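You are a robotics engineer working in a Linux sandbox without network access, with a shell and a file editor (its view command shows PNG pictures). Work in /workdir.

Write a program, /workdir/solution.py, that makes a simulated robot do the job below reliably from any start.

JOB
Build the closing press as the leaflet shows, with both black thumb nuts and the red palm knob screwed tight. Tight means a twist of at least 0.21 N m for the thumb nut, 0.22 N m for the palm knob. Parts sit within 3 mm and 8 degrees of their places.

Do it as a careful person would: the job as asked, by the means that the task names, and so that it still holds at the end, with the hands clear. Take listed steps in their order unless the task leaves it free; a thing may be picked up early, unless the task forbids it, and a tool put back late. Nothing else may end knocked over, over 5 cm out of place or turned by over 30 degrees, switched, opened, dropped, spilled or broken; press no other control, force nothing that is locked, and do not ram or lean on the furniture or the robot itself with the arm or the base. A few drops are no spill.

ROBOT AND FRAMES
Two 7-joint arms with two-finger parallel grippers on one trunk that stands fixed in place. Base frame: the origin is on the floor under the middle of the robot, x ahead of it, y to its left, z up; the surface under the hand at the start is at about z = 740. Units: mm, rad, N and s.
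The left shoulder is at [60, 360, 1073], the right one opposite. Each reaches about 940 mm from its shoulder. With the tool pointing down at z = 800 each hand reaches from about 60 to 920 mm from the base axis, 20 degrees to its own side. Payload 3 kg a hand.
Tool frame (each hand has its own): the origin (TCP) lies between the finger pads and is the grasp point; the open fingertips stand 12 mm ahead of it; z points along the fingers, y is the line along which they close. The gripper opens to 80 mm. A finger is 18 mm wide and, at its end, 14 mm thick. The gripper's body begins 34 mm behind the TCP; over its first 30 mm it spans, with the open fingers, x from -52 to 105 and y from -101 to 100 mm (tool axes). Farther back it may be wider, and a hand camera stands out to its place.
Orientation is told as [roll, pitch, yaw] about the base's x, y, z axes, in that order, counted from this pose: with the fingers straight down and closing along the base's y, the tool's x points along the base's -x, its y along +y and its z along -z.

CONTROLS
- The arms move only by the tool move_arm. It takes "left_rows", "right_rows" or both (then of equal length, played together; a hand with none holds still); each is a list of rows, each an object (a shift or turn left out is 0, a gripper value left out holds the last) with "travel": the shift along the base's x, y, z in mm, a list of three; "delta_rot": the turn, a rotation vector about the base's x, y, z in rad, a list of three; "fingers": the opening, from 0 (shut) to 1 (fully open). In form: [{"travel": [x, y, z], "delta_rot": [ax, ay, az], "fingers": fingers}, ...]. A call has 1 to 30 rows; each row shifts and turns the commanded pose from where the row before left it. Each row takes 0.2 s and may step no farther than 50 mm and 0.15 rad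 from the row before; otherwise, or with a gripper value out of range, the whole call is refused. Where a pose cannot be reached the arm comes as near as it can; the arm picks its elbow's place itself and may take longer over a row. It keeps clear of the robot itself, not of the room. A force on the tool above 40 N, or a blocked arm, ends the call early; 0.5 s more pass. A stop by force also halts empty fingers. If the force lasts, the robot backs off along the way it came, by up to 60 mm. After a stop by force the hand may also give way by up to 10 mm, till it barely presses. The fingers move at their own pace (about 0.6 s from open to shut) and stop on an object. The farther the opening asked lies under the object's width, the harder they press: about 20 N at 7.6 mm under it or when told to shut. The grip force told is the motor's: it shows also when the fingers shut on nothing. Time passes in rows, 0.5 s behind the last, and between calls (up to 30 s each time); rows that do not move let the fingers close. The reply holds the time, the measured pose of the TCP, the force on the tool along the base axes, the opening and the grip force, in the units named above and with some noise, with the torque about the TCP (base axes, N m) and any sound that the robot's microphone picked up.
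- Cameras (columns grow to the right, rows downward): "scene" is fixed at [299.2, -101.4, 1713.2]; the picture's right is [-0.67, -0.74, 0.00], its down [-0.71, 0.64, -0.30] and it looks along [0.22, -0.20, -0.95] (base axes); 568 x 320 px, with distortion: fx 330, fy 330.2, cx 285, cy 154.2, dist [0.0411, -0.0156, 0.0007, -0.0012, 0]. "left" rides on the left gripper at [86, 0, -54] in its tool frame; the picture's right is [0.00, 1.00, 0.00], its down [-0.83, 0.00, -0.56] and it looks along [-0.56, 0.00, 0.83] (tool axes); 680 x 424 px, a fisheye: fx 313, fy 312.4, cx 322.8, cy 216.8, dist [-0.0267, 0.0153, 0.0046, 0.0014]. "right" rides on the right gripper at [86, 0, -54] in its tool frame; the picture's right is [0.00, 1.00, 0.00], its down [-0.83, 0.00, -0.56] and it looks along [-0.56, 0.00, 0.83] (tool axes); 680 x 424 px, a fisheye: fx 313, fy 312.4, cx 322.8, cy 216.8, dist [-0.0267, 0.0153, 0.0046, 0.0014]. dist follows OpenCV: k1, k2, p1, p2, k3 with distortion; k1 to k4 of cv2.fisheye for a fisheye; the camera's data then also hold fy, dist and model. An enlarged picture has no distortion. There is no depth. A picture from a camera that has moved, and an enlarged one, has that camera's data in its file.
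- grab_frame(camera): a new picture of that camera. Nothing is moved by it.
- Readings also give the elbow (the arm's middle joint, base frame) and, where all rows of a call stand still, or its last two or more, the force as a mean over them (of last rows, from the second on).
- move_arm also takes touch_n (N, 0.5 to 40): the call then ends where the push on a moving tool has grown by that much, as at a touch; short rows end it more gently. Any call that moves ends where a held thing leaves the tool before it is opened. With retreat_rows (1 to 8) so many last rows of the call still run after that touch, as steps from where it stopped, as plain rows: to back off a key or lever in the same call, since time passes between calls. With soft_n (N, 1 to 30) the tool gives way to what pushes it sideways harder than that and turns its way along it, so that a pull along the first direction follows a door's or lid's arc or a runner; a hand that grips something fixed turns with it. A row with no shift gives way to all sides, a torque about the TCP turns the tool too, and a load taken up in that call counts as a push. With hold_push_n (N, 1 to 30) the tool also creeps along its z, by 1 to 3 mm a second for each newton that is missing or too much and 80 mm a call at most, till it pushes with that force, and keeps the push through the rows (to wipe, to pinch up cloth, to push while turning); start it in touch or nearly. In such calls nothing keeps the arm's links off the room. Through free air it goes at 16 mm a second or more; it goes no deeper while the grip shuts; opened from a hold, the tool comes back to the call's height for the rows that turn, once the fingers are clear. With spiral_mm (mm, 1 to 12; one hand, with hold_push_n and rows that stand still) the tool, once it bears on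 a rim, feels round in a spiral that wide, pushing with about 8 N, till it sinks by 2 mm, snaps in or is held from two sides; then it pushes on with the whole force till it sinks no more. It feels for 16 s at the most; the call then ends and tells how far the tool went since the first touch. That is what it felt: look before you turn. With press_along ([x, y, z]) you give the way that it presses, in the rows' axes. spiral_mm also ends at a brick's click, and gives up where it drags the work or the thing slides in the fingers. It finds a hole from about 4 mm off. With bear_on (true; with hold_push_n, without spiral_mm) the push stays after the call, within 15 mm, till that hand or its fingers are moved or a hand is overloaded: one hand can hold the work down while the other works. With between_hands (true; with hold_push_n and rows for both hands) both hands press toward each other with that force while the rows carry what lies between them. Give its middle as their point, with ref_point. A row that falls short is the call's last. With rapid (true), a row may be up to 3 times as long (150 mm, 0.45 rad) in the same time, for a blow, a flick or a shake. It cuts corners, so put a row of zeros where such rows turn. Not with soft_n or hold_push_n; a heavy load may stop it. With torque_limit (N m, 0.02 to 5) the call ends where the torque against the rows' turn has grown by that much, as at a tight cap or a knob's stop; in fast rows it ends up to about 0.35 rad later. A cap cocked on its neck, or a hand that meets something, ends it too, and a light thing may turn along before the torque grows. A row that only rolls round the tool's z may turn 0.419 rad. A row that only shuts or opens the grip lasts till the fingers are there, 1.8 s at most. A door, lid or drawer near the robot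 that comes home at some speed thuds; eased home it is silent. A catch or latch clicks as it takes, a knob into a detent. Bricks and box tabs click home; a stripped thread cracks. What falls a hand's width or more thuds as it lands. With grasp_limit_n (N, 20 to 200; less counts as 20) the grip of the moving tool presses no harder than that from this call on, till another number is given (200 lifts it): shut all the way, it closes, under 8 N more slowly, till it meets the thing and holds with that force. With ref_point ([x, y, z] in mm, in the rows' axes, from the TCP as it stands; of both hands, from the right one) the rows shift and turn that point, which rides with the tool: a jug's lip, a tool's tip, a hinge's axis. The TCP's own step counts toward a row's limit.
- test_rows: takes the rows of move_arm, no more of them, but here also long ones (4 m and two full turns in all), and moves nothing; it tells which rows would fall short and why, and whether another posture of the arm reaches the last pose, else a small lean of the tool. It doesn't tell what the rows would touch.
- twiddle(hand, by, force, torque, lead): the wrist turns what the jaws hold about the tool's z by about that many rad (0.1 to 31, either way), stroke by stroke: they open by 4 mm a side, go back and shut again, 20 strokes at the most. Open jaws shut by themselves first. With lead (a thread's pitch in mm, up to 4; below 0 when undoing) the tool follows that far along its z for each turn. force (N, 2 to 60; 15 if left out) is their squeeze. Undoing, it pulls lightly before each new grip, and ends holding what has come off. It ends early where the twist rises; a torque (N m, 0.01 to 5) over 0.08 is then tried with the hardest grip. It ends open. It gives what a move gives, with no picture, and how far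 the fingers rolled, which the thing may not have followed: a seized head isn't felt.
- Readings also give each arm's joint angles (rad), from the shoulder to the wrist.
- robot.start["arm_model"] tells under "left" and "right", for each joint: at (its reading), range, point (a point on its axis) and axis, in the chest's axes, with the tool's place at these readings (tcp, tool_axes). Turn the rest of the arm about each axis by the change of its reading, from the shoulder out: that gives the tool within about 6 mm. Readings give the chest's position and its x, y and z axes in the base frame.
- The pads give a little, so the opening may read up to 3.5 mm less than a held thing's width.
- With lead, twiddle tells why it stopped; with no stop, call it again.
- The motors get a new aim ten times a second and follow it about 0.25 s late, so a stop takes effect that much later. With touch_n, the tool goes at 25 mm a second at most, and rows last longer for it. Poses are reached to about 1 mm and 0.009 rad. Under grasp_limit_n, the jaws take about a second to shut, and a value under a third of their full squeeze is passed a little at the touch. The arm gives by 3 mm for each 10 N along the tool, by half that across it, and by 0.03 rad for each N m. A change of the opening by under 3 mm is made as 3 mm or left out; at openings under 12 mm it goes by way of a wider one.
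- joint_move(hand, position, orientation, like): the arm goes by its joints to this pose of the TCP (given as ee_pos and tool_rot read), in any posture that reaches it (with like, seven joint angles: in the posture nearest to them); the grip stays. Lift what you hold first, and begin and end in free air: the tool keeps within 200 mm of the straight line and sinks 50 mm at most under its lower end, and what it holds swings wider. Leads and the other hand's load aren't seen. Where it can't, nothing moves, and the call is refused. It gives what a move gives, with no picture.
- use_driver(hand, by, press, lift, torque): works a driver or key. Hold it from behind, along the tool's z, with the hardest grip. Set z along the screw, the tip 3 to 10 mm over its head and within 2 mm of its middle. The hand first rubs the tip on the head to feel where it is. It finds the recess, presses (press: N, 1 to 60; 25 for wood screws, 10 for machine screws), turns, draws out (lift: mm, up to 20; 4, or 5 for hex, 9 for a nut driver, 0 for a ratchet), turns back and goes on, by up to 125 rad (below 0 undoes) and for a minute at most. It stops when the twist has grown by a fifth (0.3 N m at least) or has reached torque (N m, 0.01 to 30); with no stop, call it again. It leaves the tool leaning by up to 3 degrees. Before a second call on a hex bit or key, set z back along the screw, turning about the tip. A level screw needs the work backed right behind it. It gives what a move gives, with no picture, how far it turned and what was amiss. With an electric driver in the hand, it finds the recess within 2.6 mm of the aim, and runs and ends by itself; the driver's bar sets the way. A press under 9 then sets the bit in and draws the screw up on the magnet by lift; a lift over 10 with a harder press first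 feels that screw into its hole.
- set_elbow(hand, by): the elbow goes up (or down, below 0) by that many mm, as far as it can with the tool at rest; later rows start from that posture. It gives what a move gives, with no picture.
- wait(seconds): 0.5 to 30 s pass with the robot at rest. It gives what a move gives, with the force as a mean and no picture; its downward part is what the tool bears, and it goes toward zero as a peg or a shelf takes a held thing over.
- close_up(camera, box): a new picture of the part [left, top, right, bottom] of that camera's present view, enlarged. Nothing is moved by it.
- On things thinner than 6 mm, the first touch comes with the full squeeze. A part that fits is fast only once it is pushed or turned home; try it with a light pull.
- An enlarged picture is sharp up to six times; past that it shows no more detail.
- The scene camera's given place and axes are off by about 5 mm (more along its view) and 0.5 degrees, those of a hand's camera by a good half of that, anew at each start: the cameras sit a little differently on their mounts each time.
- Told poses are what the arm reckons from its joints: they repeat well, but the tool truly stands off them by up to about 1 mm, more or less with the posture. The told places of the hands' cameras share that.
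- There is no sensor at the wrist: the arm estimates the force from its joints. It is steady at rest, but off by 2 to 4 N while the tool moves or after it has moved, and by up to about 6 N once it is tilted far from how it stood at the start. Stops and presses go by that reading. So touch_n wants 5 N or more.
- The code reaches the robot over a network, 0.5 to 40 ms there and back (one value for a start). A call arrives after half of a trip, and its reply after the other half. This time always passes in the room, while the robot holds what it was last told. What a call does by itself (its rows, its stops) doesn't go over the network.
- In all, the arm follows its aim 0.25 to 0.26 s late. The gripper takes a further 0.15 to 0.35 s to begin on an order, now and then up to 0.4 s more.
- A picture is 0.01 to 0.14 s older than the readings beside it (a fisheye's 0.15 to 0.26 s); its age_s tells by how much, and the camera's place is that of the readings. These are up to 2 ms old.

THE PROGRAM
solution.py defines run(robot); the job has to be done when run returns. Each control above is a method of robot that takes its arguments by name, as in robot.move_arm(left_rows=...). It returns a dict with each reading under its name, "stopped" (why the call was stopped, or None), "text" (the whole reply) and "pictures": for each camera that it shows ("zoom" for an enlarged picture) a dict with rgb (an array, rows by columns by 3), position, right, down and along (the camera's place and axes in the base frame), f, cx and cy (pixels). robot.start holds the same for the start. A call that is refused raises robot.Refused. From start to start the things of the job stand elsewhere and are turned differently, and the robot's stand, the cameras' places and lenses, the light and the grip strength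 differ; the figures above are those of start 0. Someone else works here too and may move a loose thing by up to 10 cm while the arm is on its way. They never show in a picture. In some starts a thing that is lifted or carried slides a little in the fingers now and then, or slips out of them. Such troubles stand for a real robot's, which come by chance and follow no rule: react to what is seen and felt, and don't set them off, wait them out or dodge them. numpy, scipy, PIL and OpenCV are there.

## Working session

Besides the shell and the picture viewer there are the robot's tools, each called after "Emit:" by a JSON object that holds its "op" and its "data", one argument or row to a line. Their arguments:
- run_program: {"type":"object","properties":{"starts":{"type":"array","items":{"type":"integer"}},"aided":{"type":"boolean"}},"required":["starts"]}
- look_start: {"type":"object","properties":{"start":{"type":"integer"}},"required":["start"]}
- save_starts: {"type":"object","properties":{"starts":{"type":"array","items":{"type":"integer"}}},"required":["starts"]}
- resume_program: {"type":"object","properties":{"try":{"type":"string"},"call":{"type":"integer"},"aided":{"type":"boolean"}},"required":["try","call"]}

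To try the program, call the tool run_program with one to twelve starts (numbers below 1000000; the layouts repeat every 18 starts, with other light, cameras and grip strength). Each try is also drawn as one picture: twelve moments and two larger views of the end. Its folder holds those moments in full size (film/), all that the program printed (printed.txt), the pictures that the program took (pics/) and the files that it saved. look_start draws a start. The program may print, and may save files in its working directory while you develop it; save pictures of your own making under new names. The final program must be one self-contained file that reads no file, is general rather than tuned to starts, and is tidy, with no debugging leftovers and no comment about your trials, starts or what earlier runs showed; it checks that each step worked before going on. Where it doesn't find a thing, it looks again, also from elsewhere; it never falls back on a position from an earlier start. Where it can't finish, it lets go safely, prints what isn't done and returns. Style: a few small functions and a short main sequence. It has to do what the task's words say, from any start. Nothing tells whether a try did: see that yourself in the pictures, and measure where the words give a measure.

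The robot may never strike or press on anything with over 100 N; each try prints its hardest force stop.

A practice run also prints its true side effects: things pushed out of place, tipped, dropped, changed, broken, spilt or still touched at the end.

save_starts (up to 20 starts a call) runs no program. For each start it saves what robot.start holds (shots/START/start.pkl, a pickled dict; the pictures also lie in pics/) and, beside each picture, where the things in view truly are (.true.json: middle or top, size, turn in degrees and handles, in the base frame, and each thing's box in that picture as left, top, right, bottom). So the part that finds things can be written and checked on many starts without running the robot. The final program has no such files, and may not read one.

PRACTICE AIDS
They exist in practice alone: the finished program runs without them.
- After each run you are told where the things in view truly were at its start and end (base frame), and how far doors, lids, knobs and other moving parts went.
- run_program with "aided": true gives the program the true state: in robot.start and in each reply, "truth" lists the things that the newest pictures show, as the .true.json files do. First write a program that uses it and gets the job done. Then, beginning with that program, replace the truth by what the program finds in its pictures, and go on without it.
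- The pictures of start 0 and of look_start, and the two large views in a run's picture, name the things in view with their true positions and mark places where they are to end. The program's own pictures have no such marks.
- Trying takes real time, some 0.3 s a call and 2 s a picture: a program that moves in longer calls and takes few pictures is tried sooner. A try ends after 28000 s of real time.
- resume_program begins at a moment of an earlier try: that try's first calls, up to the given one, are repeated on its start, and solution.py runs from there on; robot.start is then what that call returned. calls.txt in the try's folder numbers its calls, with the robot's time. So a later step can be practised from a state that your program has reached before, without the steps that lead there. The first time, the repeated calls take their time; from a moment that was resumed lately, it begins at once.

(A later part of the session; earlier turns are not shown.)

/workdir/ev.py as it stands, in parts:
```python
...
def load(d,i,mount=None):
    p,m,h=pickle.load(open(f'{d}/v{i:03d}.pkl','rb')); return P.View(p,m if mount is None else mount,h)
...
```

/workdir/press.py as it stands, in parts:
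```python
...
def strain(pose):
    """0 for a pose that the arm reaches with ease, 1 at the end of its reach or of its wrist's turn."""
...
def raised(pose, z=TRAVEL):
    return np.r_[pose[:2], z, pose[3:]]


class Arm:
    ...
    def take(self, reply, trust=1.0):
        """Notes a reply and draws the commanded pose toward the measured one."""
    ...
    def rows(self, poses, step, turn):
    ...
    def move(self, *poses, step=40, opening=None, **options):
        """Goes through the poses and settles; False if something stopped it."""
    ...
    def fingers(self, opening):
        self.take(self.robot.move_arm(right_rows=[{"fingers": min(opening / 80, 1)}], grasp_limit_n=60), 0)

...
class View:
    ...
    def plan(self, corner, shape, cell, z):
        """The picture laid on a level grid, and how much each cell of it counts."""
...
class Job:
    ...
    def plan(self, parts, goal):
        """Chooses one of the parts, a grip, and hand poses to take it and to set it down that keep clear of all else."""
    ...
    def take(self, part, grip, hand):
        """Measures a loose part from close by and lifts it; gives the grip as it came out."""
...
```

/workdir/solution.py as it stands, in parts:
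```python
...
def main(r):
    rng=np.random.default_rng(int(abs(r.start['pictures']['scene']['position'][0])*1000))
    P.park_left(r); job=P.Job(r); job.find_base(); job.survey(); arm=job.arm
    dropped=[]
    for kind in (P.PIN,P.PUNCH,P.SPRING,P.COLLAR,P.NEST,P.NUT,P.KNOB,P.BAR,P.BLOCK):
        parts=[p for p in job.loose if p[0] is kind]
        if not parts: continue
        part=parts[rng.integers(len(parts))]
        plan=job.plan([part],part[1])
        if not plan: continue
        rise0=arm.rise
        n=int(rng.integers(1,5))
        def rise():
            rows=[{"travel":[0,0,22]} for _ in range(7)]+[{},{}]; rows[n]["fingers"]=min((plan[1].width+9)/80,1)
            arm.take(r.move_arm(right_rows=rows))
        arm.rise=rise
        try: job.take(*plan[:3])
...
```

Emit:
{"op": "run_program", "data": {
  "starts": [100,101,102,103,104,105,106,107,108,109],
  "aided": true
}}

```text
start 100: the program ran to its end; ended at 384 s after 269 calls; force stops 0; side effects: none; picture: runs/015_start100/film.png
truly, at the start (base frame, mm): press base middle [471.0, -328.0, 796.0], turned -87.0 degrees; die block middle [315.0, -284.0, 748.0], turned 30.0 degrees; ram plate middle [570.0, -390.0, 762.0], turned -87.0 degrees; keeper bar middle [347.0, -621.0, 745.0], turned 125.0 degrees; lock nest middle [265.0, -192.0, 753.0], turned -63.0 degrees; locating pin middle [337.0, -381.0, 759.0], turned -11.0 degrees; punch middle [428.0, -128.0, 762.0], turned -60.0 degrees; stop collar middle [537.0, -117.0, 754.0], turned 34.0 degrees; return spring middle [483.0, -159.0, 758.0], turned -47.0 degrees; lock nest middle [296.0, -494.0, 753.0], turned 176.0 degrees; locating pin middle [600.0, -226.0, 759.0], turned 61.0 degrees; punch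 middle [285.0, -455.0, 762.0], turned 25.0 degrees; stop collar middle [587.0, -61.0, 754.0], turned 74.0 degrees; return spring middle [382.0, -402.0, 758.0], turned 2.0 degrees; thumb nut middle [522.0, -613.0, 748.0], turned -69.0 degrees; thumb nut middle [441.0, -488.0, 748.0], turned 74.0 degrees
truly, at the end (base frame, mm): press base middle [471.0, -328.0, 796.0], turned -87.0 degrees; die block middle [315.0, -282.0, 748.0], turned 30.0 degrees; ram plate middle [570.0, -390.0, 762.0], turned -87.0 degrees; keeper bar middle [347.0, -618.0, 745.0], turned 129.0 degrees; lock nest middle [264.0, -188.0, 753.0], turned -60.0 degrees; locating pin middle [337.0, -381.0, 759.0], turned -11.0 degrees; punch middle [428.0, -128.0, 762.0], turned -60.0 degrees; stop collar middle [535.0, -117.0, 754.0], turned 34.0 degrees; return spring middle [483.0, -159.0, 758.0], turned -47.0 degrees; lock nest middle [296.0, -494.0, 753.0], turned 176.0 degrees; locating pin middle [600.0, -226.0, 759.0], turned 60.0 degrees; punch middle [287.0, -457.0, 762.0], turned 25.0 degrees; stop collar middle [587.0, -61.0, 754.0], turned 74.0 degrees; return spring middle [383.0, -403.0, 758.0], turned 1.0 degrees; thumb nut middle [521.0, -611.0, 748.0], turned -69.0 degrees; thumb nut middle [441.0, -488.0, 748.0], turned 74.0 degrees

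start 101: the program ran to its end; ended at 394 s after 279 calls; force stops 0; side effects: none; picture: runs/015_start101/film.png
truly, at the start (base frame, mm): press base middle [524.0, -319.0, 796.0], turned 82.0 degrees; die block middle [402.0, -283.0, 748.0], turned 83.0 degrees; ram plate middle [686.0, -310.0, 762.0], turned -99.0 degrees; keeper bar middle [427.0, -484.0, 745.0], turned -32.0 degrees; lock nest middle [461.0, -66.0, 753.0], turned 25.0 degrees; locating pin middle [651.0, -77.0, 759.0], turned -11.0 degrees; punch middle [610.0, -249.0, 762.0], turned 135.0 degrees; stop collar middle [666.0, -154.0, 754.0], turned 23.0 degrees; return spring middle [415.0, -610.0, 758.0], turned -151.0 degrees; lock nest middle [593.0, -172.0, 753.0], turned -122.0 degrees; locating pin middle [346.0, -441.0, 759.0], turned 0.0 degrees; punch middle [367.0, -197.0, 762.0], turned -104.0 degrees; stop collar middle [549.0, -496.0, 754.0], turned 56.0 degrees; return spring middle [645.0, -536.0, 758.0], turned 65.0 degrees; thumb nut middle [667.0, -601.0, 748.0], turned -171.0 degrees; thumb nut middle [691.0, -447.0, 748.0], turned 15.0 degrees
truly, at the end (base frame, mm): press base middle [524.0, -319.0, 796.0], turned 82.0 degrees; die block middle [408.0, -283.0, 748.0], turned 91.0 degrees; ram plate middle [686.0, -310.0, 762.0], turned -99.0 degrees; keeper bar middle [426.0, -484.0, 745.0], turned -32.0 degrees; lock nest middle [461.0, -66.0, 753.0], turned 25.0 degrees; locating pin middle [651.0, -77.0, 759.0], turned -11.0 degrees; punch middle [610.0, -249.0, 762.0], turned 135.0 degrees; stop collar middle [666.0, -154.0, 754.0], turned 23.0 degrees; return spring middle [415.0, -610.0, 758.0], turned -151.0 degrees; lock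 nest middle [597.0, -172.0, 753.0], turned -110.0 degrees; locating pin middle [348.0, -440.0, 759.0], turned -1.0 degrees; punch middle [367.0, -198.0, 762.0], turned -105.0 degrees; stop collar middle [550.0, -497.0, 754.0], turned 55.0 degrees; return spring middle [609.0, -478.0, 758.0], turned 62.0 degrees; thumb nut middle [666.0, -601.0, 748.0], turned -171.0 degrees; thumb nut middle [691.0, -447.0, 748.0], turned 15.0 degrees

start 102: the program ran to its end; ended at 379 s after 268 calls; force stops 0; side effects: none; picture: runs/015_start102/film.png
truly, at the start (base frame, mm): press base middle [595.0, -390.0, 796.0], turned -90.0 degrees; die block middle [406.0, -185.0, 748.0], turned 87.0 degrees; ram plate middle [723.0, -516.0, 762.0], turned -120.0 degrees; keeper bar middle [484.0, -500.0, 745.0], turned -78.0 degrees; lock nest middle [774.0, -190.0, 753.0], turned 23.0 degrees; locating pin middle [658.0, -218.0, 759.0], turned 65.0 degrees; punch middle [592.0, -241.0, 762.0], turned -125.0 degrees; stop collar middle [657.0, -109.0, 754.0], turned 14.0 degrees; return spring middle [833.0, -665.0, 758.0], turned 139.0 degrees; lock nest middle [674.0, -170.0, 753.0], turned 49.0 degrees; locating pin middle [716.0, -165.0, 759.0], turned -59.0 degrees; punch middle [505.0, -380.0, 762.0], turned -100.0 degrees; stop collar middle [739.0, -281.0, 754.0], turned 174.0 degrees; return spring middle [614.0, -586.0, 758.0], turned -7.0 degrees; thumb nut middle [673.0, -348.0, 748.0], turned -12.0 degrees; thumb nut middle [750.0, -366.0, 748.0], turned 108.0 degrees
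truly, at the end (base frame, mm): press base middle [595.0, -390.0, 796.0], turned -90.0 degrees; die block middle [406.0, -186.0, 748.0], turned 87.0 degrees; ram plate middle [723.0, -516.0, 762.0], turned -120.0 degrees; keeper bar middle [485.0, -501.0, 745.0], turned -77.0 degrees; lock nest middle [774.0, -189.0, 753.0], turned 30.0 degrees; locating pin middle [660.0, -218.0, 759.0], turned 64.0 degrees; punch middle [592.0, -241.0, 762.0], turned -125.0 degrees; stop collar middle [658.0, -108.0, 754.0], turned 13.0 degrees; return spring middle [743.0, -655.0, 758.0], turned 139.0 degrees; lock nest middle [674.0, -170.0, 753.0], turned 49.0 degrees; locating pin middle [716.0, -165.0, 759.0], turned -59.0 degrees; punch middle [506.0, -380.0, 762.0], turned -98.0 degrees; stop collar middle [739.0, -281.0, 754.0], turned 174.0 degrees; return spring middle [614.0, -586.0, 758.0], turned -7.0 degrees; thumb nut middle [673.0, -348.0, 748.0], turned -12.0 degrees; thumb nut middle [754.0, -368.0, 748.0], turned 108.0 degrees

start 103: the program ran to its end; ended at 379 s after 277 calls; force stops 0; side effects: none; picture: runs/015_start103/film.png
truly, at the start (base frame, mm): press base middle [683.0, -418.0, 796.0], turned -90.0 degrees; die block middle [547.0, -346.0, 748.0], turned -111.0 degrees; ram plate middle [780.0, -372.0, 762.0], turned -90.0 degrees; keeper bar middle [561.0, -505.0, 745.0], turned 3.0 degrees; lock nest middle [723.0, -244.0, 753.0], turned -12.0 degrees; locating pin middle [659.0, -276.0, 759.0], turned -158.0 degrees; punch middle [683.0, -242.0, 762.0], turned 140.0 degrees; stop collar middle [468.0, -239.0, 754.0], turned 31.0 degrees; return spring middle [433.0, -490.0, 758.0], turned -70.0 degrees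; lock nest middle [672.0, -199.0, 753.0], turned 88.0 degrees; locating pin middle [557.0, -433.0, 759.0], turned 4.0 degrees; punch middle [460.0, -296.0, 762.0], turned 27.0 degrees; stop collar middle [571.0, -104.0, 754.0], turned 23.0 degrees; return spring middle [733.0, -634.0, 758.0], turned -80.0 degrees; thumb nut middle [817.0, -631.0, 748.0], turned 28.0 degrees; thumb nut middle [491.0, -584.0, 748.0], turned -59.0 degrees
truly, at the end (base frame, mm): press base middle [683.0, -418.0, 796.0], turned -90.0 degrees; die block middle [547.0, -346.0, 748.0], turned -111.0 degrees; ram plate middle [780.0, -372.0, 762.0], turned -90.0 degrees; keeper bar middle [562.0, -504.0, 745.0], turned 2.0 degrees; lock nest middle [723.0, -244.0, 753.0], turned -12.0 degrees; locating pin middle [659.0, -276.0, 759.0], turned -158.0 degrees; punch middle [683.0, -242.0, 762.0], turned 140.0 degrees; stop collar middle [468.0, -240.0, 754.0], turned 31.0 degrees; return spring middle [435.0, -489.0, 758.0], turned -70.0 degrees; lock nest middle [672.0, -199.0, 753.0], turned 88.0 degrees; locating pin middle [556.0, -435.0, 759.0], turned 2.0 degrees; punch middle [461.0, -292.0, 762.0], turned 29.0 degrees; stop collar middle [571.0, -104.0, 754.0], turned 23.0 degrees; return spring middle [733.0, -634.0, 758.0], turned -80.0 degrees; thumb nut middle [817.0, -631.0, 748.0], turned 28.0 degrees; thumb nut middle [493.0, -584.0, 748.0], turned -59.0 degrees

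start 104: the program ran to its end; ended at 397 s after 277 calls; force stops 0; side effects: none; picture: runs/015_start104/film.png
truly, at the start (base frame, mm): press base middle [544.0, -341.0, 796.0], turned -88.0 degrees; die block middle [381.0, -369.0, 748.0], turned -89.0 degrees; ram plate middle [656.0, -208.0, 762.0], turned -81.0 degrees; keeper bar middle [496.0, -554.0, 745.0], turned -66.0 degrees; lock nest middle [388.0, -267.0, 753.0], turned 179.0 degrees; locating pin middle [536.0, -140.0, 759.0], turned -32.0 degrees; punch middle [594.0, -127.0, 762.0], turned -39.0 degrees; stop collar middle [582.0, -514.0, 754.0], turned -46.0 degrees; return spring middle [702.0, -447.0, 758.0], turned 16.0 degrees; lock nest middle [430.0, -416.0, 753.0], turned 172.0 degrees; locating pin middle [521.0, -490.0, 759.0], turned -57.0 degrees; punch middle [430.0, -233.0, 762.0], turned 50.0 degrees; stop collar middle [369.0, -23.0, 754.0], turned 11.0 degrees; return spring middle [425.0, -533.0, 758.0], turned -170.0 degrees; thumb nut middle [654.0, -357.0, 748.0], turned -35.0 degrees; thumb nut middle [751.0, -602.0, 748.0], turned -4.0 degrees
truly, at the end (base frame, mm): press base middle [544.0, -341.0, 796.0], turned -88.0 degrees; die block middle [380.0, -369.0, 748.0], turned -91.0 degrees; ram plate middle [656.0, -208.0, 762.0], turned -81.0 degrees; keeper bar middle [494.0, -554.0, 745.0], turned -65.0 degrees; lock nest middle [388.0, -267.0, 753.0], turned 179.0 degrees; locating pin middle [536.0, -141.0, 759.0], turned -32.0 degrees; punch middle [594.0, -127.0, 762.0], turned -39.0 degrees; stop collar middle [582.0, -514.0, 754.0], turned -46.0 degrees; return spring middle [734.0, -478.0, 750.0], turned 45.0 degrees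; lock nest middle [429.0, -416.0, 753.0], turned 173.0 degrees; locating pin middle [521.0, -490.0, 759.0], turned -57.0 degrees; punch middle [430.0, -233.0, 762.0], turned 50.0 degrees; stop collar middle [369.0, -22.0, 754.0], turned 12.0 degrees; return spring middle [425.0, -533.0, 758.0], turned -170.0 degrees; thumb nut middle [655.0, -358.0, 748.0], turned -35.0 degrees; thumb nut middle [751.0, -602.0, 748.0], turned -4.0 degrees

start 105: the program ran to its end; ended at 375 s after 269 calls; force stops 0; side effects: none; picture: runs/015_start105/film.png
truly, at the start (base frame, mm): press base middle [595.0, -340.0, 796.0], turned -90.0 degrees; die block middle [463.0, -338.0, 748.0], turned -3.0 degrees; ram plate middle [696.0, -371.0, 762.0], turned -78.0 degrees; keeper bar middle [514.0, -494.0, 745.0], turned 34.0 degrees; lock nest middle [548.0, -73.0, 753.0], turned 158.0 degrees; locating pin middle [646.0, -167.0, 759.0], turned -91.0 degrees; punch middle [511.0, -279.0, 762.0], turned 129.0 degrees; stop collar middle [636.0, -127.0, 754.0], turned 72.0 degrees; return spring middle [796.0, -341.0, 758.0], turned 65.0 degrees; lock nest middle [461.0, -227.0, 753.0], turned 129.0 degrees; locating pin middle [578.0, -196.0, 759.0], turned -46.0 degrees; punch middle [417.0, -236.0, 762.0], turned 100.0 degrees; stop collar middle [691.0, -108.0, 754.0], turned 24.0 degrees; return spring middle [503.0, -618.0, 758.0], turned -14.0 degrees; thumb nut middle [586.0, -511.0, 748.0], turned 113.0 degrees; thumb nut middle [731.0, -563.0, 748.0], turned -25.0 degrees
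truly, at the end (base frame, mm): press base middle [595.0, -340.0, 796.0], turned -90.0 degrees; die block middle [465.0, -332.0, 748.0], turned 5.0 degrees; ram plate middle [696.0, -371.0, 762.0], turned -78.0 degrees; keeper bar middle [516.0, -492.0, 745.0], turned 35.0 degrees; lock nest middle [549.0, -73.0, 753.0], turned 159.0 degrees; locating pin middle [646.0, -167.0, 759.0], turned -91.0 degrees; punch middle [511.0, -279.0, 762.0], turned 129.0 degrees; stop collar middle [636.0, -127.0, 754.0], turned 72.0 degrees; return spring middle [795.0, -343.0, 758.0], turned 65.0 degrees; lock nest middle [461.0, -227.0, 753.0], turned 129.0 degrees; locating pin middle [579.0, -196.0, 759.0], turned -48.0 degrees; punch middle [418.0, -236.0, 762.0], turned 99.0 degrees; stop collar middle [692.0, -107.0, 754.0], turned 24.0 degrees; return spring middle [503.0, -618.0, 758.0], turned -14.0 degrees; thumb nut middle [586.0, -511.0, 748.0], turned 113.0 degrees; thumb nut middle [731.0, -563.0, 748.0], turned -26.0 degrees

start 106: the program ran to its end; ended at 388 s after 283 calls; force stops 0; side effects: none; picture: runs/015_start106/film.png
truly, at the start (base frame, mm): press base middle [516.0, -310.0, 796.0], turned -92.0 degrees; die block middle [347.0, -256.0, 748.0], turned -73.0 degrees; ram plate middle [615.0, -290.0, 762.0], turned -88.0 degrees; keeper bar middle [411.0, -381.0, 745.0], turned -157.0 degrees; lock nest middle [319.0, -106.0, 753.0], turned -173.0 degrees; locating pin middle [589.0, -133.0, 759.0], turned -86.0 degrees; punch middle [579.0, -94.0, 762.0], turned -84.0 degrees; stop collar middle [421.0, -230.0, 754.0], turned 53.0 degrees; return spring middle [415.0, -275.0, 758.0], turned -74.0 degrees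; lock nest middle [523.0, -154.0, 753.0], turned 69.0 degrees; locating pin middle [636.0, -33.0, 759.0], turned 81.0 degrees; punch middle [432.0, -173.0, 762.0], turned -72.0 degrees; stop collar middle [364.0, -2.0, 754.0], turned -84.0 degrees; return spring middle [433.0, -453.0, 758.0], turned 32.0 degrees; thumb nut middle [610.0, -472.0, 748.0], turned -81.0 degrees; thumb nut middle [428.0, -558.0, 748.0], turned 42.0 degrees
truly, at the end (base frame, mm): press base middle [516.0, -310.0, 796.0], turned -92.0 degrees; die block middle [346.0, -257.0, 748.0], turned -73.0 degrees; ram plate middle [615.0, -290.0, 762.0], turned -88.0 degrees; keeper bar middle [412.0, -377.0, 745.0], turned -142.0 degrees; lock nest middle [321.0, -105.0, 753.0], turned -174.0 degrees; locating pin middle [589.0, -133.0, 759.0], turned -86.0 degrees; punch middle [579.0, -94.0, 762.0], turned -84.0 degrees; stop collar middle [422.0, -231.0, 754.0], turned 51.0 degrees; return spring middle [415.0, -275.0, 758.0], turned -74.0 degrees; lock nest middle [523.0, -154.0, 753.0], turned 69.0 degrees; locating pin middle [637.0, -34.0, 759.0], turned 80.0 degrees; punch middle [433.0, -175.0, 762.0], turned -71.0 degrees; stop collar middle [364.0, -2.0, 754.0], turned -84.0 degrees; return spring middle [433.0, -454.0, 758.0], turned 32.0 degrees; thumb nut middle [610.0, -473.0, 748.0], turned -81.0 degrees; thumb nut middle [428.0, -558.0, 748.0], turned 42.0 degrees

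start 107: the program ran to its end; ended at 394 s after 281 calls; force stops 0; side effects: none; picture: runs/015_start107/film.png
truly, at the start (base frame, mm): press base middle [496.0, -312.0, 796.0], turned -88.0 degrees; die block middle [375.0, -360.0, 748.0], turned 81.0 degrees; ram plate middle [623.0, -287.0, 762.0], turned -90.0 degrees; keeper bar middle [649.0, -432.0, 745.0], turned -33.0 degrees; lock nest middle [319.0, -112.0, 753.0], turned 40.0 degrees; locating pin middle [518.0, -64.0, 759.0], turned 115.0 degrees; punch middle [313.0, -24.0, 762.0], turned 140.0 degrees; stop collar middle [668.0, -131.0, 754.0], turned -4.0 degrees; return spring middle [430.0, -456.0, 758.0], turned -147.0 degrees; lock nest middle [641.0, -78.0, 753.0], turned 126.0 degrees; locating pin middle [316.0, -177.0, 759.0], turned -179.0 degrees; punch middle [543.0, -125.0, 762.0], turned 172.0 degrees; stop collar middle [470.0, -165.0, 754.0], turned -131.0 degrees; return spring middle [333.0, -520.0, 758.0], turned 123.0 degrees; thumb nut middle [557.0, -478.0, 748.0], turned 23.0 degrees; thumb nut middle [507.0, -558.0, 748.0], turned -70.0 degrees
truly, at the end (base frame, mm): press base middle [496.0, -312.0, 796.0], turned -88.0 degrees; die block middle [376.0, -363.0, 748.0], turned 81.0 degrees; ram plate middle [623.0, -287.0, 762.0], turned -90.0 degrees; keeper bar middle [650.0, -433.0, 745.0], turned -33.0 degrees; lock nest middle [343.0, -148.0, 749.0], turned -38.0 degrees; locating pin middle [517.0, -64.0, 759.0], turned 113.0 degrees; punch middle [316.0, -22.0, 762.0], turned 145.0 degrees; stop collar middle [668.0, -131.0, 754.0], turned -4.0 degrees; return spring middle [430.0, -456.0, 758.0], turned -147.0 degrees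; lock nest middle [641.0, -78.0, 753.0], turned 126.0 degrees; locating pin middle [316.0, -177.0, 759.0], turned -179.0 degrees; punch middle [543.0, -125.0, 762.0], turned 172.0 degrees; stop collar middle [534.0, -176.0, 754.0], turned -144.0 degrees; return spring middle [333.0, -520.0, 758.0], turned 123.0 degrees; thumb nut middle [557.0, -478.0, 748.0], turned 23.0 degrees; thumb nut middle [509.0, -556.0, 748.0], turned -62.0 degrees

start 108: the program ran to its end; ended at 392 s after 277 calls; force stops 0; side effects: none; picture: runs/015_start108/film.png
truly, at the start (base frame, mm): press base middle [545.0, -340.0, 796.0], turned -90.0 degrees; die block middle [428.0, -335.0, 748.0], turned -89.0 degrees; ram plate middle [675.0, -393.0, 762.0], turned 68.0 degrees; keeper bar middle [453.0, -503.0, 745.0], turned 58.0 degrees; lock nest middle [607.0, -120.0, 753.0], turned -95.0 degrees; locating pin middle [363.0, -259.0, 759.0], turned 102.0 degrees; punch middle [432.0, -240.0, 762.0], turned -140.0 degrees; stop collar middle [448.0, -55.0, 754.0], turned -39.0 degrees; return spring middle [673.0, -556.0, 758.0], turned 37.0 degrees; lock nest middle [376.0, -212.0, 753.0], turned 76.0 degrees; locating pin middle [377.0, -468.0, 759.0], turned -27.0 degrees; punch middle [644.0, -128.0, 762.0], turned 6.0 degrees; stop collar middle [703.0, -220.0, 754.0], turned -42.0 degrees; return spring middle [368.0, -535.0, 758.0], turned 134.0 degrees; thumb nut middle [552.0, -491.0, 748.0], turned -154.0 degrees; thumb nut middle [592.0, -573.0, 748.0], turned 82.0 degrees
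truly, at the end (base frame, mm): press base middle [545.0, -340.0, 796.0], turned -90.0 degrees; die block middle [426.0, -333.0, 748.0], turned -96.0 degrees; ram plate middle [675.0, -393.0, 762.0], turned 68.0 degrees; keeper bar middle [463.0, -510.0, 745.0], turned 49.0 degrees; lock nest middle [607.0, -120.0, 753.0], turned -95.0 degrees; locating pin middle [364.0, -260.0, 759.0], turned 98.0 degrees; punch middle [432.0, -240.0, 762.0], turned -140.0 degrees; stop collar middle [450.0, -56.0, 754.0], turned -39.0 degrees; return spring middle [693.0, -595.0, 750.0], turned 32.0 degrees; lock nest middle [376.0, -211.0, 753.0], turned 76.0 degrees; locating pin middle [377.0, -468.0, 759.0], turned -27.0 degrees; punch middle [645.0, -129.0, 762.0], turned 6.0 degrees; stop collar middle [703.0, -220.0, 754.0], turned -42.0 degrees; return spring middle [368.0, -535.0, 758.0], turned 134.0 degrees; thumb nut middle [552.0, -491.0, 748.0], turned -154.0 degrees; thumb nut middle [591.0, -574.0, 748.0], turned 82.0 degrees

start 109: the program ran to its end; ended at 398 s after 281 calls; force stops 0; side effects: none; picture: runs/015_start109/film.png
truly, at the start (base frame, mm): press base middle [495.0, -390.0, 796.0], turned -90.0 degrees; die block middle [375.0, -435.0, 748.0], turned 4.0 degrees; ram plate middle [639.0, -410.0, 762.0], turned -92.0 degrees; keeper bar middle [408.0, -575.0, 745.0], turned -85.0 degrees; lock nest middle [358.0, -342.0, 753.0], turned -179.0 degrees; locating pin middle [400.0, -326.0, 759.0], turned -9.0 degrees; punch middle [331.0, -101.0, 762.0], turned -9.0 degrees; stop collar middle [616.0, -214.0, 754.0], turned 10.0 degrees; return spring middle [507.0, -641.0, 758.0], turned 3.0 degrees; lock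 nest middle [479.0, -168.0, 753.0], turned 63.0 degrees; locating pin middle [413.0, -106.0, 759.0], turned 37.0 degrees; punch middle [396.0, -290.0, 762.0], turned -67.0 degrees; stop collar middle [504.0, -556.0, 754.0], turned 87.0 degrees; return spring middle [724.0, -578.0, 758.0], turned 68.0 degrees; thumb nut middle [328.0, -295.0, 748.0], turned 155.0 degrees; thumb nut middle [576.0, -543.0, 748.0], turned 57.0 degrees
truly, at the end (base frame, mm): press base middle [495.0, -390.0, 796.0], turned -90.0 degrees; die block middle [377.0, -436.0, 748.0], turned 4.0 degrees; ram plate middle [639.0, -410.0, 762.0], turned -92.0 degrees; keeper bar middle [407.0, -577.0, 745.0], turned -85.0 degrees; lock nest middle [361.0, -344.0, 753.0], turned -179.0 degrees; locating pin middle [400.0, -326.0, 759.0], turned -9.0 degrees; punch middle [331.0, -101.0, 762.0], turned -9.0 degrees; stop collar middle [616.0, -214.0, 754.0], turned 10.0 degrees; return spring middle [507.0, -641.0, 758.0], turned 2.0 degrees; lock nest middle [479.0, -168.0, 753.0], turned 63.0 degrees; locating pin middle [415.0, -107.0, 759.0], turned 36.0 degrees; punch middle [398.0, -291.0, 762.0], turned -72.0 degrees; stop collar middle [505.0, -556.0, 754.0], turned 87.0 degrees; return spring middle [724.0, -578.0, 758.0], turned 68.0 degrees; thumb nut middle [328.0, -295.0, 748.0], turned 155.0 degrees; thumb nut middle [576.0, -543.0, 748.0], turned 56.0 degrees
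```

```bash
cd /workdir; python - <<'EOF'
import pickle,glob
for d in sorted(glob.glob('runs/015_*')):
    dr,T=pickle.load(open(d+'/dropped.pkl','rb'))
    print(d,len(dr),len(T),[ (t['name'],t['centre'],t['size'],t['yaw'],t['tilt'],t['foot_top_z']) for t in T if t['tilt']>3])
print([t['name'] for t in T])
EOF
grep -c . runs/015_start104/log.txt; grep -A3 'grasp_limit' runs/015_start104/log.txt | sed -e 's/{"right joints.*//' -e 's/ el\[[^]]*\]//' | cut -c1-170 | head -24
```

```text
runs/015_start100 9 17 []
runs/015_start101 9 17 []
runs/015_start102 9 16 []
runs/015_start103 9 16 []
runs/015_start104 9 16 [('return spring', [734.0, -478.0, 750.0], [22.0, 21.0, 36.0], 45.0, 90, [736.0, 765.0])]
runs/015_start105 9 16 []
runs/015_start106 9 16 []
runs/015_start107 9 16 [('lock nest', [343.0, -148.0, 749.0], [26.0, 19.0, 27.0], -38.0, 90, [740.0, 759.0])]
runs/015_start108 9 16 [('return spring', [693.0, -595.0, 750.0], [22.0, 21.0, 36.0], 32.0, 90, [736.0, 765.0])]
runs/015_start109 9 16 []
['press base', 'die block', 'ram plate', 'keeper bar', 'lock nest', 'locating pin', 'punch', 'stop collar', 'return spring', 'lock nest', 'locating pin', 'punch', 'stop collar', 'return spring', 'thumb nut', 'thumb nut']
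265
   #60 t93 move_1{'grasp_limit_n': 60} -> [ 535.2 -139.2  779.9] rot[ 0.   -0.    0.84] F[0. 1. 0.] T[-0.08  0.12  0.01] op13.0 gf42  
   #61 t95 move_9 -> [ 535.5 -139.3  934.4] rot[0.01 0.   0.84] F[ 0.  1. -0.] T[-0.11  0.13  0.05] op22.8 gf0  
 FAILED take the locating pin is not in the fingers
x the locating pin is not in the fingers
--
   #70 t104 move_1{'grasp_limit_n': 60} -> [ 429.5 -233.   788.2] rot[ 0.   -0.01  0.85] F[ 2.  0. -2.] T[ 0.16  0.17 -0.02] op12.2 gf42  
   #71 t106 move_9 -> [ 429.  -232.3  942. ] rot[-0.   -0.    0.85] F[-0. -0.  0.] T[ 0.03  0.   -0.09] op23.3 gf0  
 FAILED take the punch is not in the fingers
x the punch is not in the fingers
--
   #80 t118 move_1{'grasp_limit_n': 60} -> [ 702.3 -445.9  770.8] rot[0.  0.  0.7] F[ 1. -0. -0.] T[ 0.18  0.06 -0.04] op20.6 gf42  
   #81 t120 move_9 -> [ 702.3 -445.8  924.8] rot[-0.   0.   0.7] F[ 1.  1. -0.] T[-0.14  0.06  0.06] op30.7 gf0  
 FAILED take the return spring is not in the fingers
x the return spring is not in the fingers
--
   #90 t132 move_1{'grasp_limit_n': 60} -> [368.3 -21.5 768.6] rot[0.   0.   0.85] F[ 0. -0. -0.] T[0.09 0.02 0.03] op20.4 gf42  
   #91 t134 move_9 -> [368.3 -21.1 922.9] rot[0.   0.   0.85] F[ 1.  0. -0.] T[-0.05  0.11 -0.1 ] op30.5 gf0  
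 FAILED take the stop collar is not in the fingers
x the stop collar is not in the fingers
--
   #100 t144 move_1{'grasp_limit_n': 60} -> [ 430.6 -416.1  771.6] rot[ 0.    0.3  -0.13] F[ 1.  1. -0.] T[-0.13  0.2   0.  ] op18.0 gf42  
   #101 t147 move_9 -> [ 430.  -415.2  925.4] rot[-0.    0.3  -0.13] F[ 0.  0. -1.] T[-0.01  0.16 -0.26] op28.3 gf0  
 FAILED take the lock nest is not in the fingers
x the lock nest is not in the fingers
```

```bash
cd /workdir; for s in 54 64 67; do echo == $s; grep -B7 'FAILED take' runs/014_start$s/log.txt | sed -e 's/{"right joints.*//' -e 's/ el\[[^]]*\]//' -e 's/ T\[[^]]*\]//' | cut -c1-170 | grep -v -e '^--' | head -17; done; grep -B16 'FAILED build_in the thumb nut did not' runs/014_start67/log.txt | sed -e 's/{"right joints allow[^]]*\]//' -e 's/ el\[[^]]*\]//' -e 's/ T\[[^]]*\]//' | cut -c1-330
```

```text
== 54
   #221 t292 move_13 -> [449.9 -55.3 935.2] rot[0.   0.   1.46] F[ 1. -1.  2.] op31.2 gf0  
   #223 t294 move_6 -> [449.3 -55.5 799.6] rot[0.   0.   1.46] F[-0. -0.  1.] op31.2 gf0  
  meas f036 stop collar v63-64 [448.53 -53.92 739.98   0.17] d [-1.24  1.4   0.    9.62] q [0.97 0.02] 
   #225 t296 move_3 -> [448.6 -54.3 788.5] rot[0.   0.   1.45] F[ 0. -0.  1.] op31.2 gf0  
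   #226 t297 move_6{'touch_n': 10} -> [448.6 -53.5 768.7] rot[-0.   -0.    1.45] F[ 1. -1.  1.] op31.2 gf0  
   #227 t298 move_1{'grasp_limit_n': 60} -> [448.6 -53.5 768.7] rot[-0.   -0.    1.45] F[ 0. -1.  1.] op0.0 gf17  
  held h020 stop collar 0.0
 FAILED take the stop collar is not in the fingers
  meas f050 return spring v87-88 [ 672.31 -556.68  739.98    0.36] d [-0.79  0.16 -0.    8.48] q [0.74 0.59] 
   #292 t391 move_3 -> [ 671.8 -555.8  793.9] rot[ 0.   -0.    0.85] F[ 2. -0.  0.] op31.2 gf0  
   #293 t393 move_7{'touch_n': 10} -> [ 672.5 -557.1  771.6] rot[ 0.   -0.    0.85] F[-0.  1.  1.] op31.2 gf0  
   #294 t394 move_1{'grasp_limit_n': 60} -> [ 672.5 -557.1  771.6] rot[ 0.   -0.    0.85] F[0. 1. 1.] op21.0 gf24  
  held h024 return spring 21.0
   #296 t395 move_9 -> [ 671.8 -556.8  901.9] rot[ 0.   -0.    0.85] F[-0.  1.  1.] op0.0 gf18 stopped in row 6 (right hand): the held thing left the tool; the commanded 
  held h025 return spring 0.0
 FAILED take the return spring is not in the fingers
== 64
   #54 t86 move_15 -> [ 288.1 -300.2  935.1] rot[0.   0.45 0.53] F[-1. -2. -2.] op45.0 gf0  
   #56 t88 move_6 -> [ 287.7 -300.3  789. ] rot[0.   0.45 0.53] F[ 0.  0. -2.] op45.0 gf0  
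  meas f017 die block v25-26 [ 315.21 -283.42  739.96    0.53] d [-0.75  0.76  0.    0.07] q [0.99 0.04] 
   #58 t89 move_3 -> [ 286.9 -299.8  779.4] rot[0.   0.45 0.53] F[ 1. -0. -1.] op45.0 gf0  
   #59 t91 move_7{'touch_n': 10} -> [ 287.8 -299.8  759.4] rot[0.   0.45 0.53] F[-1.  0. -0.] op45.0 gf0  
   #60 t92 move_1{'grasp_limit_n': 60} -> [ 287.7 -299.8  759.4] rot[0.   0.45 0.53] F[-2.  0. -0.] op0.0 gf19  
  held h000 die block 0.0
 FAILED take the die block is not in the fingers
== 67
  meas f044 ram plate v79-80 [ 779.87 -372.55  739.94    1.56] d [ 0.21  1.18 -0.02 -0.22] q [0.97 0.89] 
   #282 t364 move_3 -> [ 780.  -372.8  804.4] rot[ 0.   -0.    0.76] F[ 0.  1. -0.] op16.6 gf0  
   #283 t366 move_9{'touch_n': 10} -> [ 779.2 -372.1  774. ] rot[ 0.   -0.    0.76] F[ 2.  0. -0.] op16.6 gf0  
   #284 t367 move_1{'grasp_limit_n': 60} -> [ 779.2 -372.1  774. ] rot[ 0.   -0.    0.76] F[ 2.  1. -1.] op7.2 gf37  
  held h027 ram plate 7.2
   #286 t369 move_9 -> [ 779.9 -373.1  873.6] rot[ 0.   -0.    0.76] F[ 0.  0. -2.] op0.0 gf28 stopped in row 5 (right hand): the held thing left the tool; the commanded 
  held h028 ram plate 0.0
 FAILED take the ram plate is not in the fingers
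   #322 t418 move_12 -> [ 778.5 -373.6  934.7] rot[0.   0.   0.74] F[ 1. -0.  1.] op17.0 gf0  
   #324 t420 move_6 -> [ 778.3 -372.9  814.5] rot[0.   0.   0.74] F[ 1. -1. -3.] op17.0 gf0  
  meas f052 ram plate v97-98 [ 778.16 -371.58  739.93    1.55] d [-0.27  1.49 -0.01 -0.02] q [0.97 0.03] 
   #326 t421 move_3 -> [ 777.9 -371.7  804.6] rot[0.   0.   0.74] F[ 1.  0. -2.] op17.0 gf0  
   #327 t423 move_9{'touch_n': 10} -> [ 778.6 -371.8  774.1] rot[0.   0.   0.74] F[ 3.  0. -2.] op17.0 gf0  
   #328 t424 move_1{'grasp_limit_n': 60} -> [ 778.6 -371.8  774.1] rot[0.   0.   0.74] F[ 3.  0. -2.] op0.0 gf29  
  held h029 ram plate 0.0
 FAILED take the ram plate is not in the fingers
   #442 t729 move_10 -> [ 817.2 -630.9  934.6] rot[-0.   -0.3  -0.65] F[ 1.  1. -1.] op27.1 gf37  }
  held h037 thumb nut 27.1
 <take Grip(29,5.0,0.4,0.00) cpu 0.3
 >measure_place t729 #443 (thumb nut ram plate 80 [ 683.75 -338.43  860.94    1.     -0.3 ])
   #444 t733 move_15 -> [ 730.3 -368.4  934.5] rot[-0.01 -0.3   1.  ] F[ 2. -0. -2.] op26.9 gf37  }
   #446 t734 move_5 -> [ 636.9 -309.4  934.6] rot[-0.01 -0.3   1.  ] F[ 1. -0. -2.] op26.9 gf37  }
  meas f067 ram plate v129-130 [ 683.1  -418.84  824.      1.57] d [-0.4  -0.41 -0.    0.14] q [0.66 0.82] 
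 <measure_place [ 683.15 -338.84  836.      1.57] cpu 0.2
  held h038 thumb nut 26.9
 >lower t734 #448 (thumb nut [ 683.34 -338.54  860.95    1.     -0.3 ])
   #449 t736 move_6 -> [ 683.5 -338.9  884.4] rot[-0.01 -0.3   1.  ] F[-0.  1. -2.] op26.6 gf37  }
   #450 t739 move_12{'touch_n': 7} -> [ 683.9 -337.5  868.8] rot[ 0.  -0.3  1. ] F[-2.  4. -1.] op26.6 gf37 stopped in row 10 (right hand): the force on the tool changed by as much as was asked; the commanded pose now lies on the row's line, as far along as the tool got , 'stopped in row 10 (right hand)': "the force on the tool 
   #451 t744 move_3{'hold_push_n': 8, 'spiral_mm': 4, 'press_along': [0, 0, -1]} -> [ 683.8 -337.5  868.7] rot[-0.   -0.31  1.01] F[ 1.  2. -1.] op26.6 gf37 stopped in row 3 (right hand): it sank and bears again, or is held from two sides; the commanded pose is now the measured one , 'the right tool went since the first touch': 
   #452 t745 move_6{'touch_n': 9} -> [ 683.8 -337.5  868.7] rot[-0.   -0.31  1.01] F[ 0.  1. -1.] op26.6 gf37 stopped in row 3 (right hand): the force on the tool changed by as much as was asked; the commanded pose now lies on the row's line, as far along as the tool got , 'stopped in row 3 (right hand)': "the force on the tool 
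   #453 t746 move_6{'touch_n': 9} -> [ 683.9 -337.5  868.7] rot[-0.  -0.3  1. ] F[-0.  1. -1.] op26.6 gf37 stopped in row 3 (right hand): the force on the tool changed by as much as was asked; the commanded pose now lies on the row's line, as far along as the tool got , 'stopped in row 3 (right hand)': "the force on the tool cha
 FAILED lower the thumb nut did not go in
 FAILED build_in the thumb nut did not go in
```

```bash
cd /workdir; python - <<'EOF'
s=open('solution.py').read()
s=s.replace("for kind in (P.PIN,P.PUNCH,P.SPRING,P.COLLAR,P.NEST,P.NUT,P.KNOB,P.BAR,P.BLOCK):","for kind in (P.PIN,P.PUNCH,P.SPRING,P.COLLAR,P.NEST,P.NUT,P.KNOB):")
s=s.replace("""            rows=[{"travel":[0,0,22]} for _ in range(7)]+[{},{}]; rows[n]["fingers"]=min((plan[1].width+9)/80,1)
            arm.take(r.move_arm(right_rows=rows))
""","""            h=arm.aim.copy(); up=P.raised(h,h[2]+40+20*n); t=up.copy(); t[4]+=rng.uniform(0.35,0.6)*(-1 if h[4]>0.2 or P.strain(t+[0,0,0,0,0.5])>0.7 else 1)
            arm.move(up,t); arm.fingers(plan[1].width+12)
""")
open('solution.py','w').write(s); open('sol_drop.py','w').write(s)
EOF
```

```text
(no output)
```

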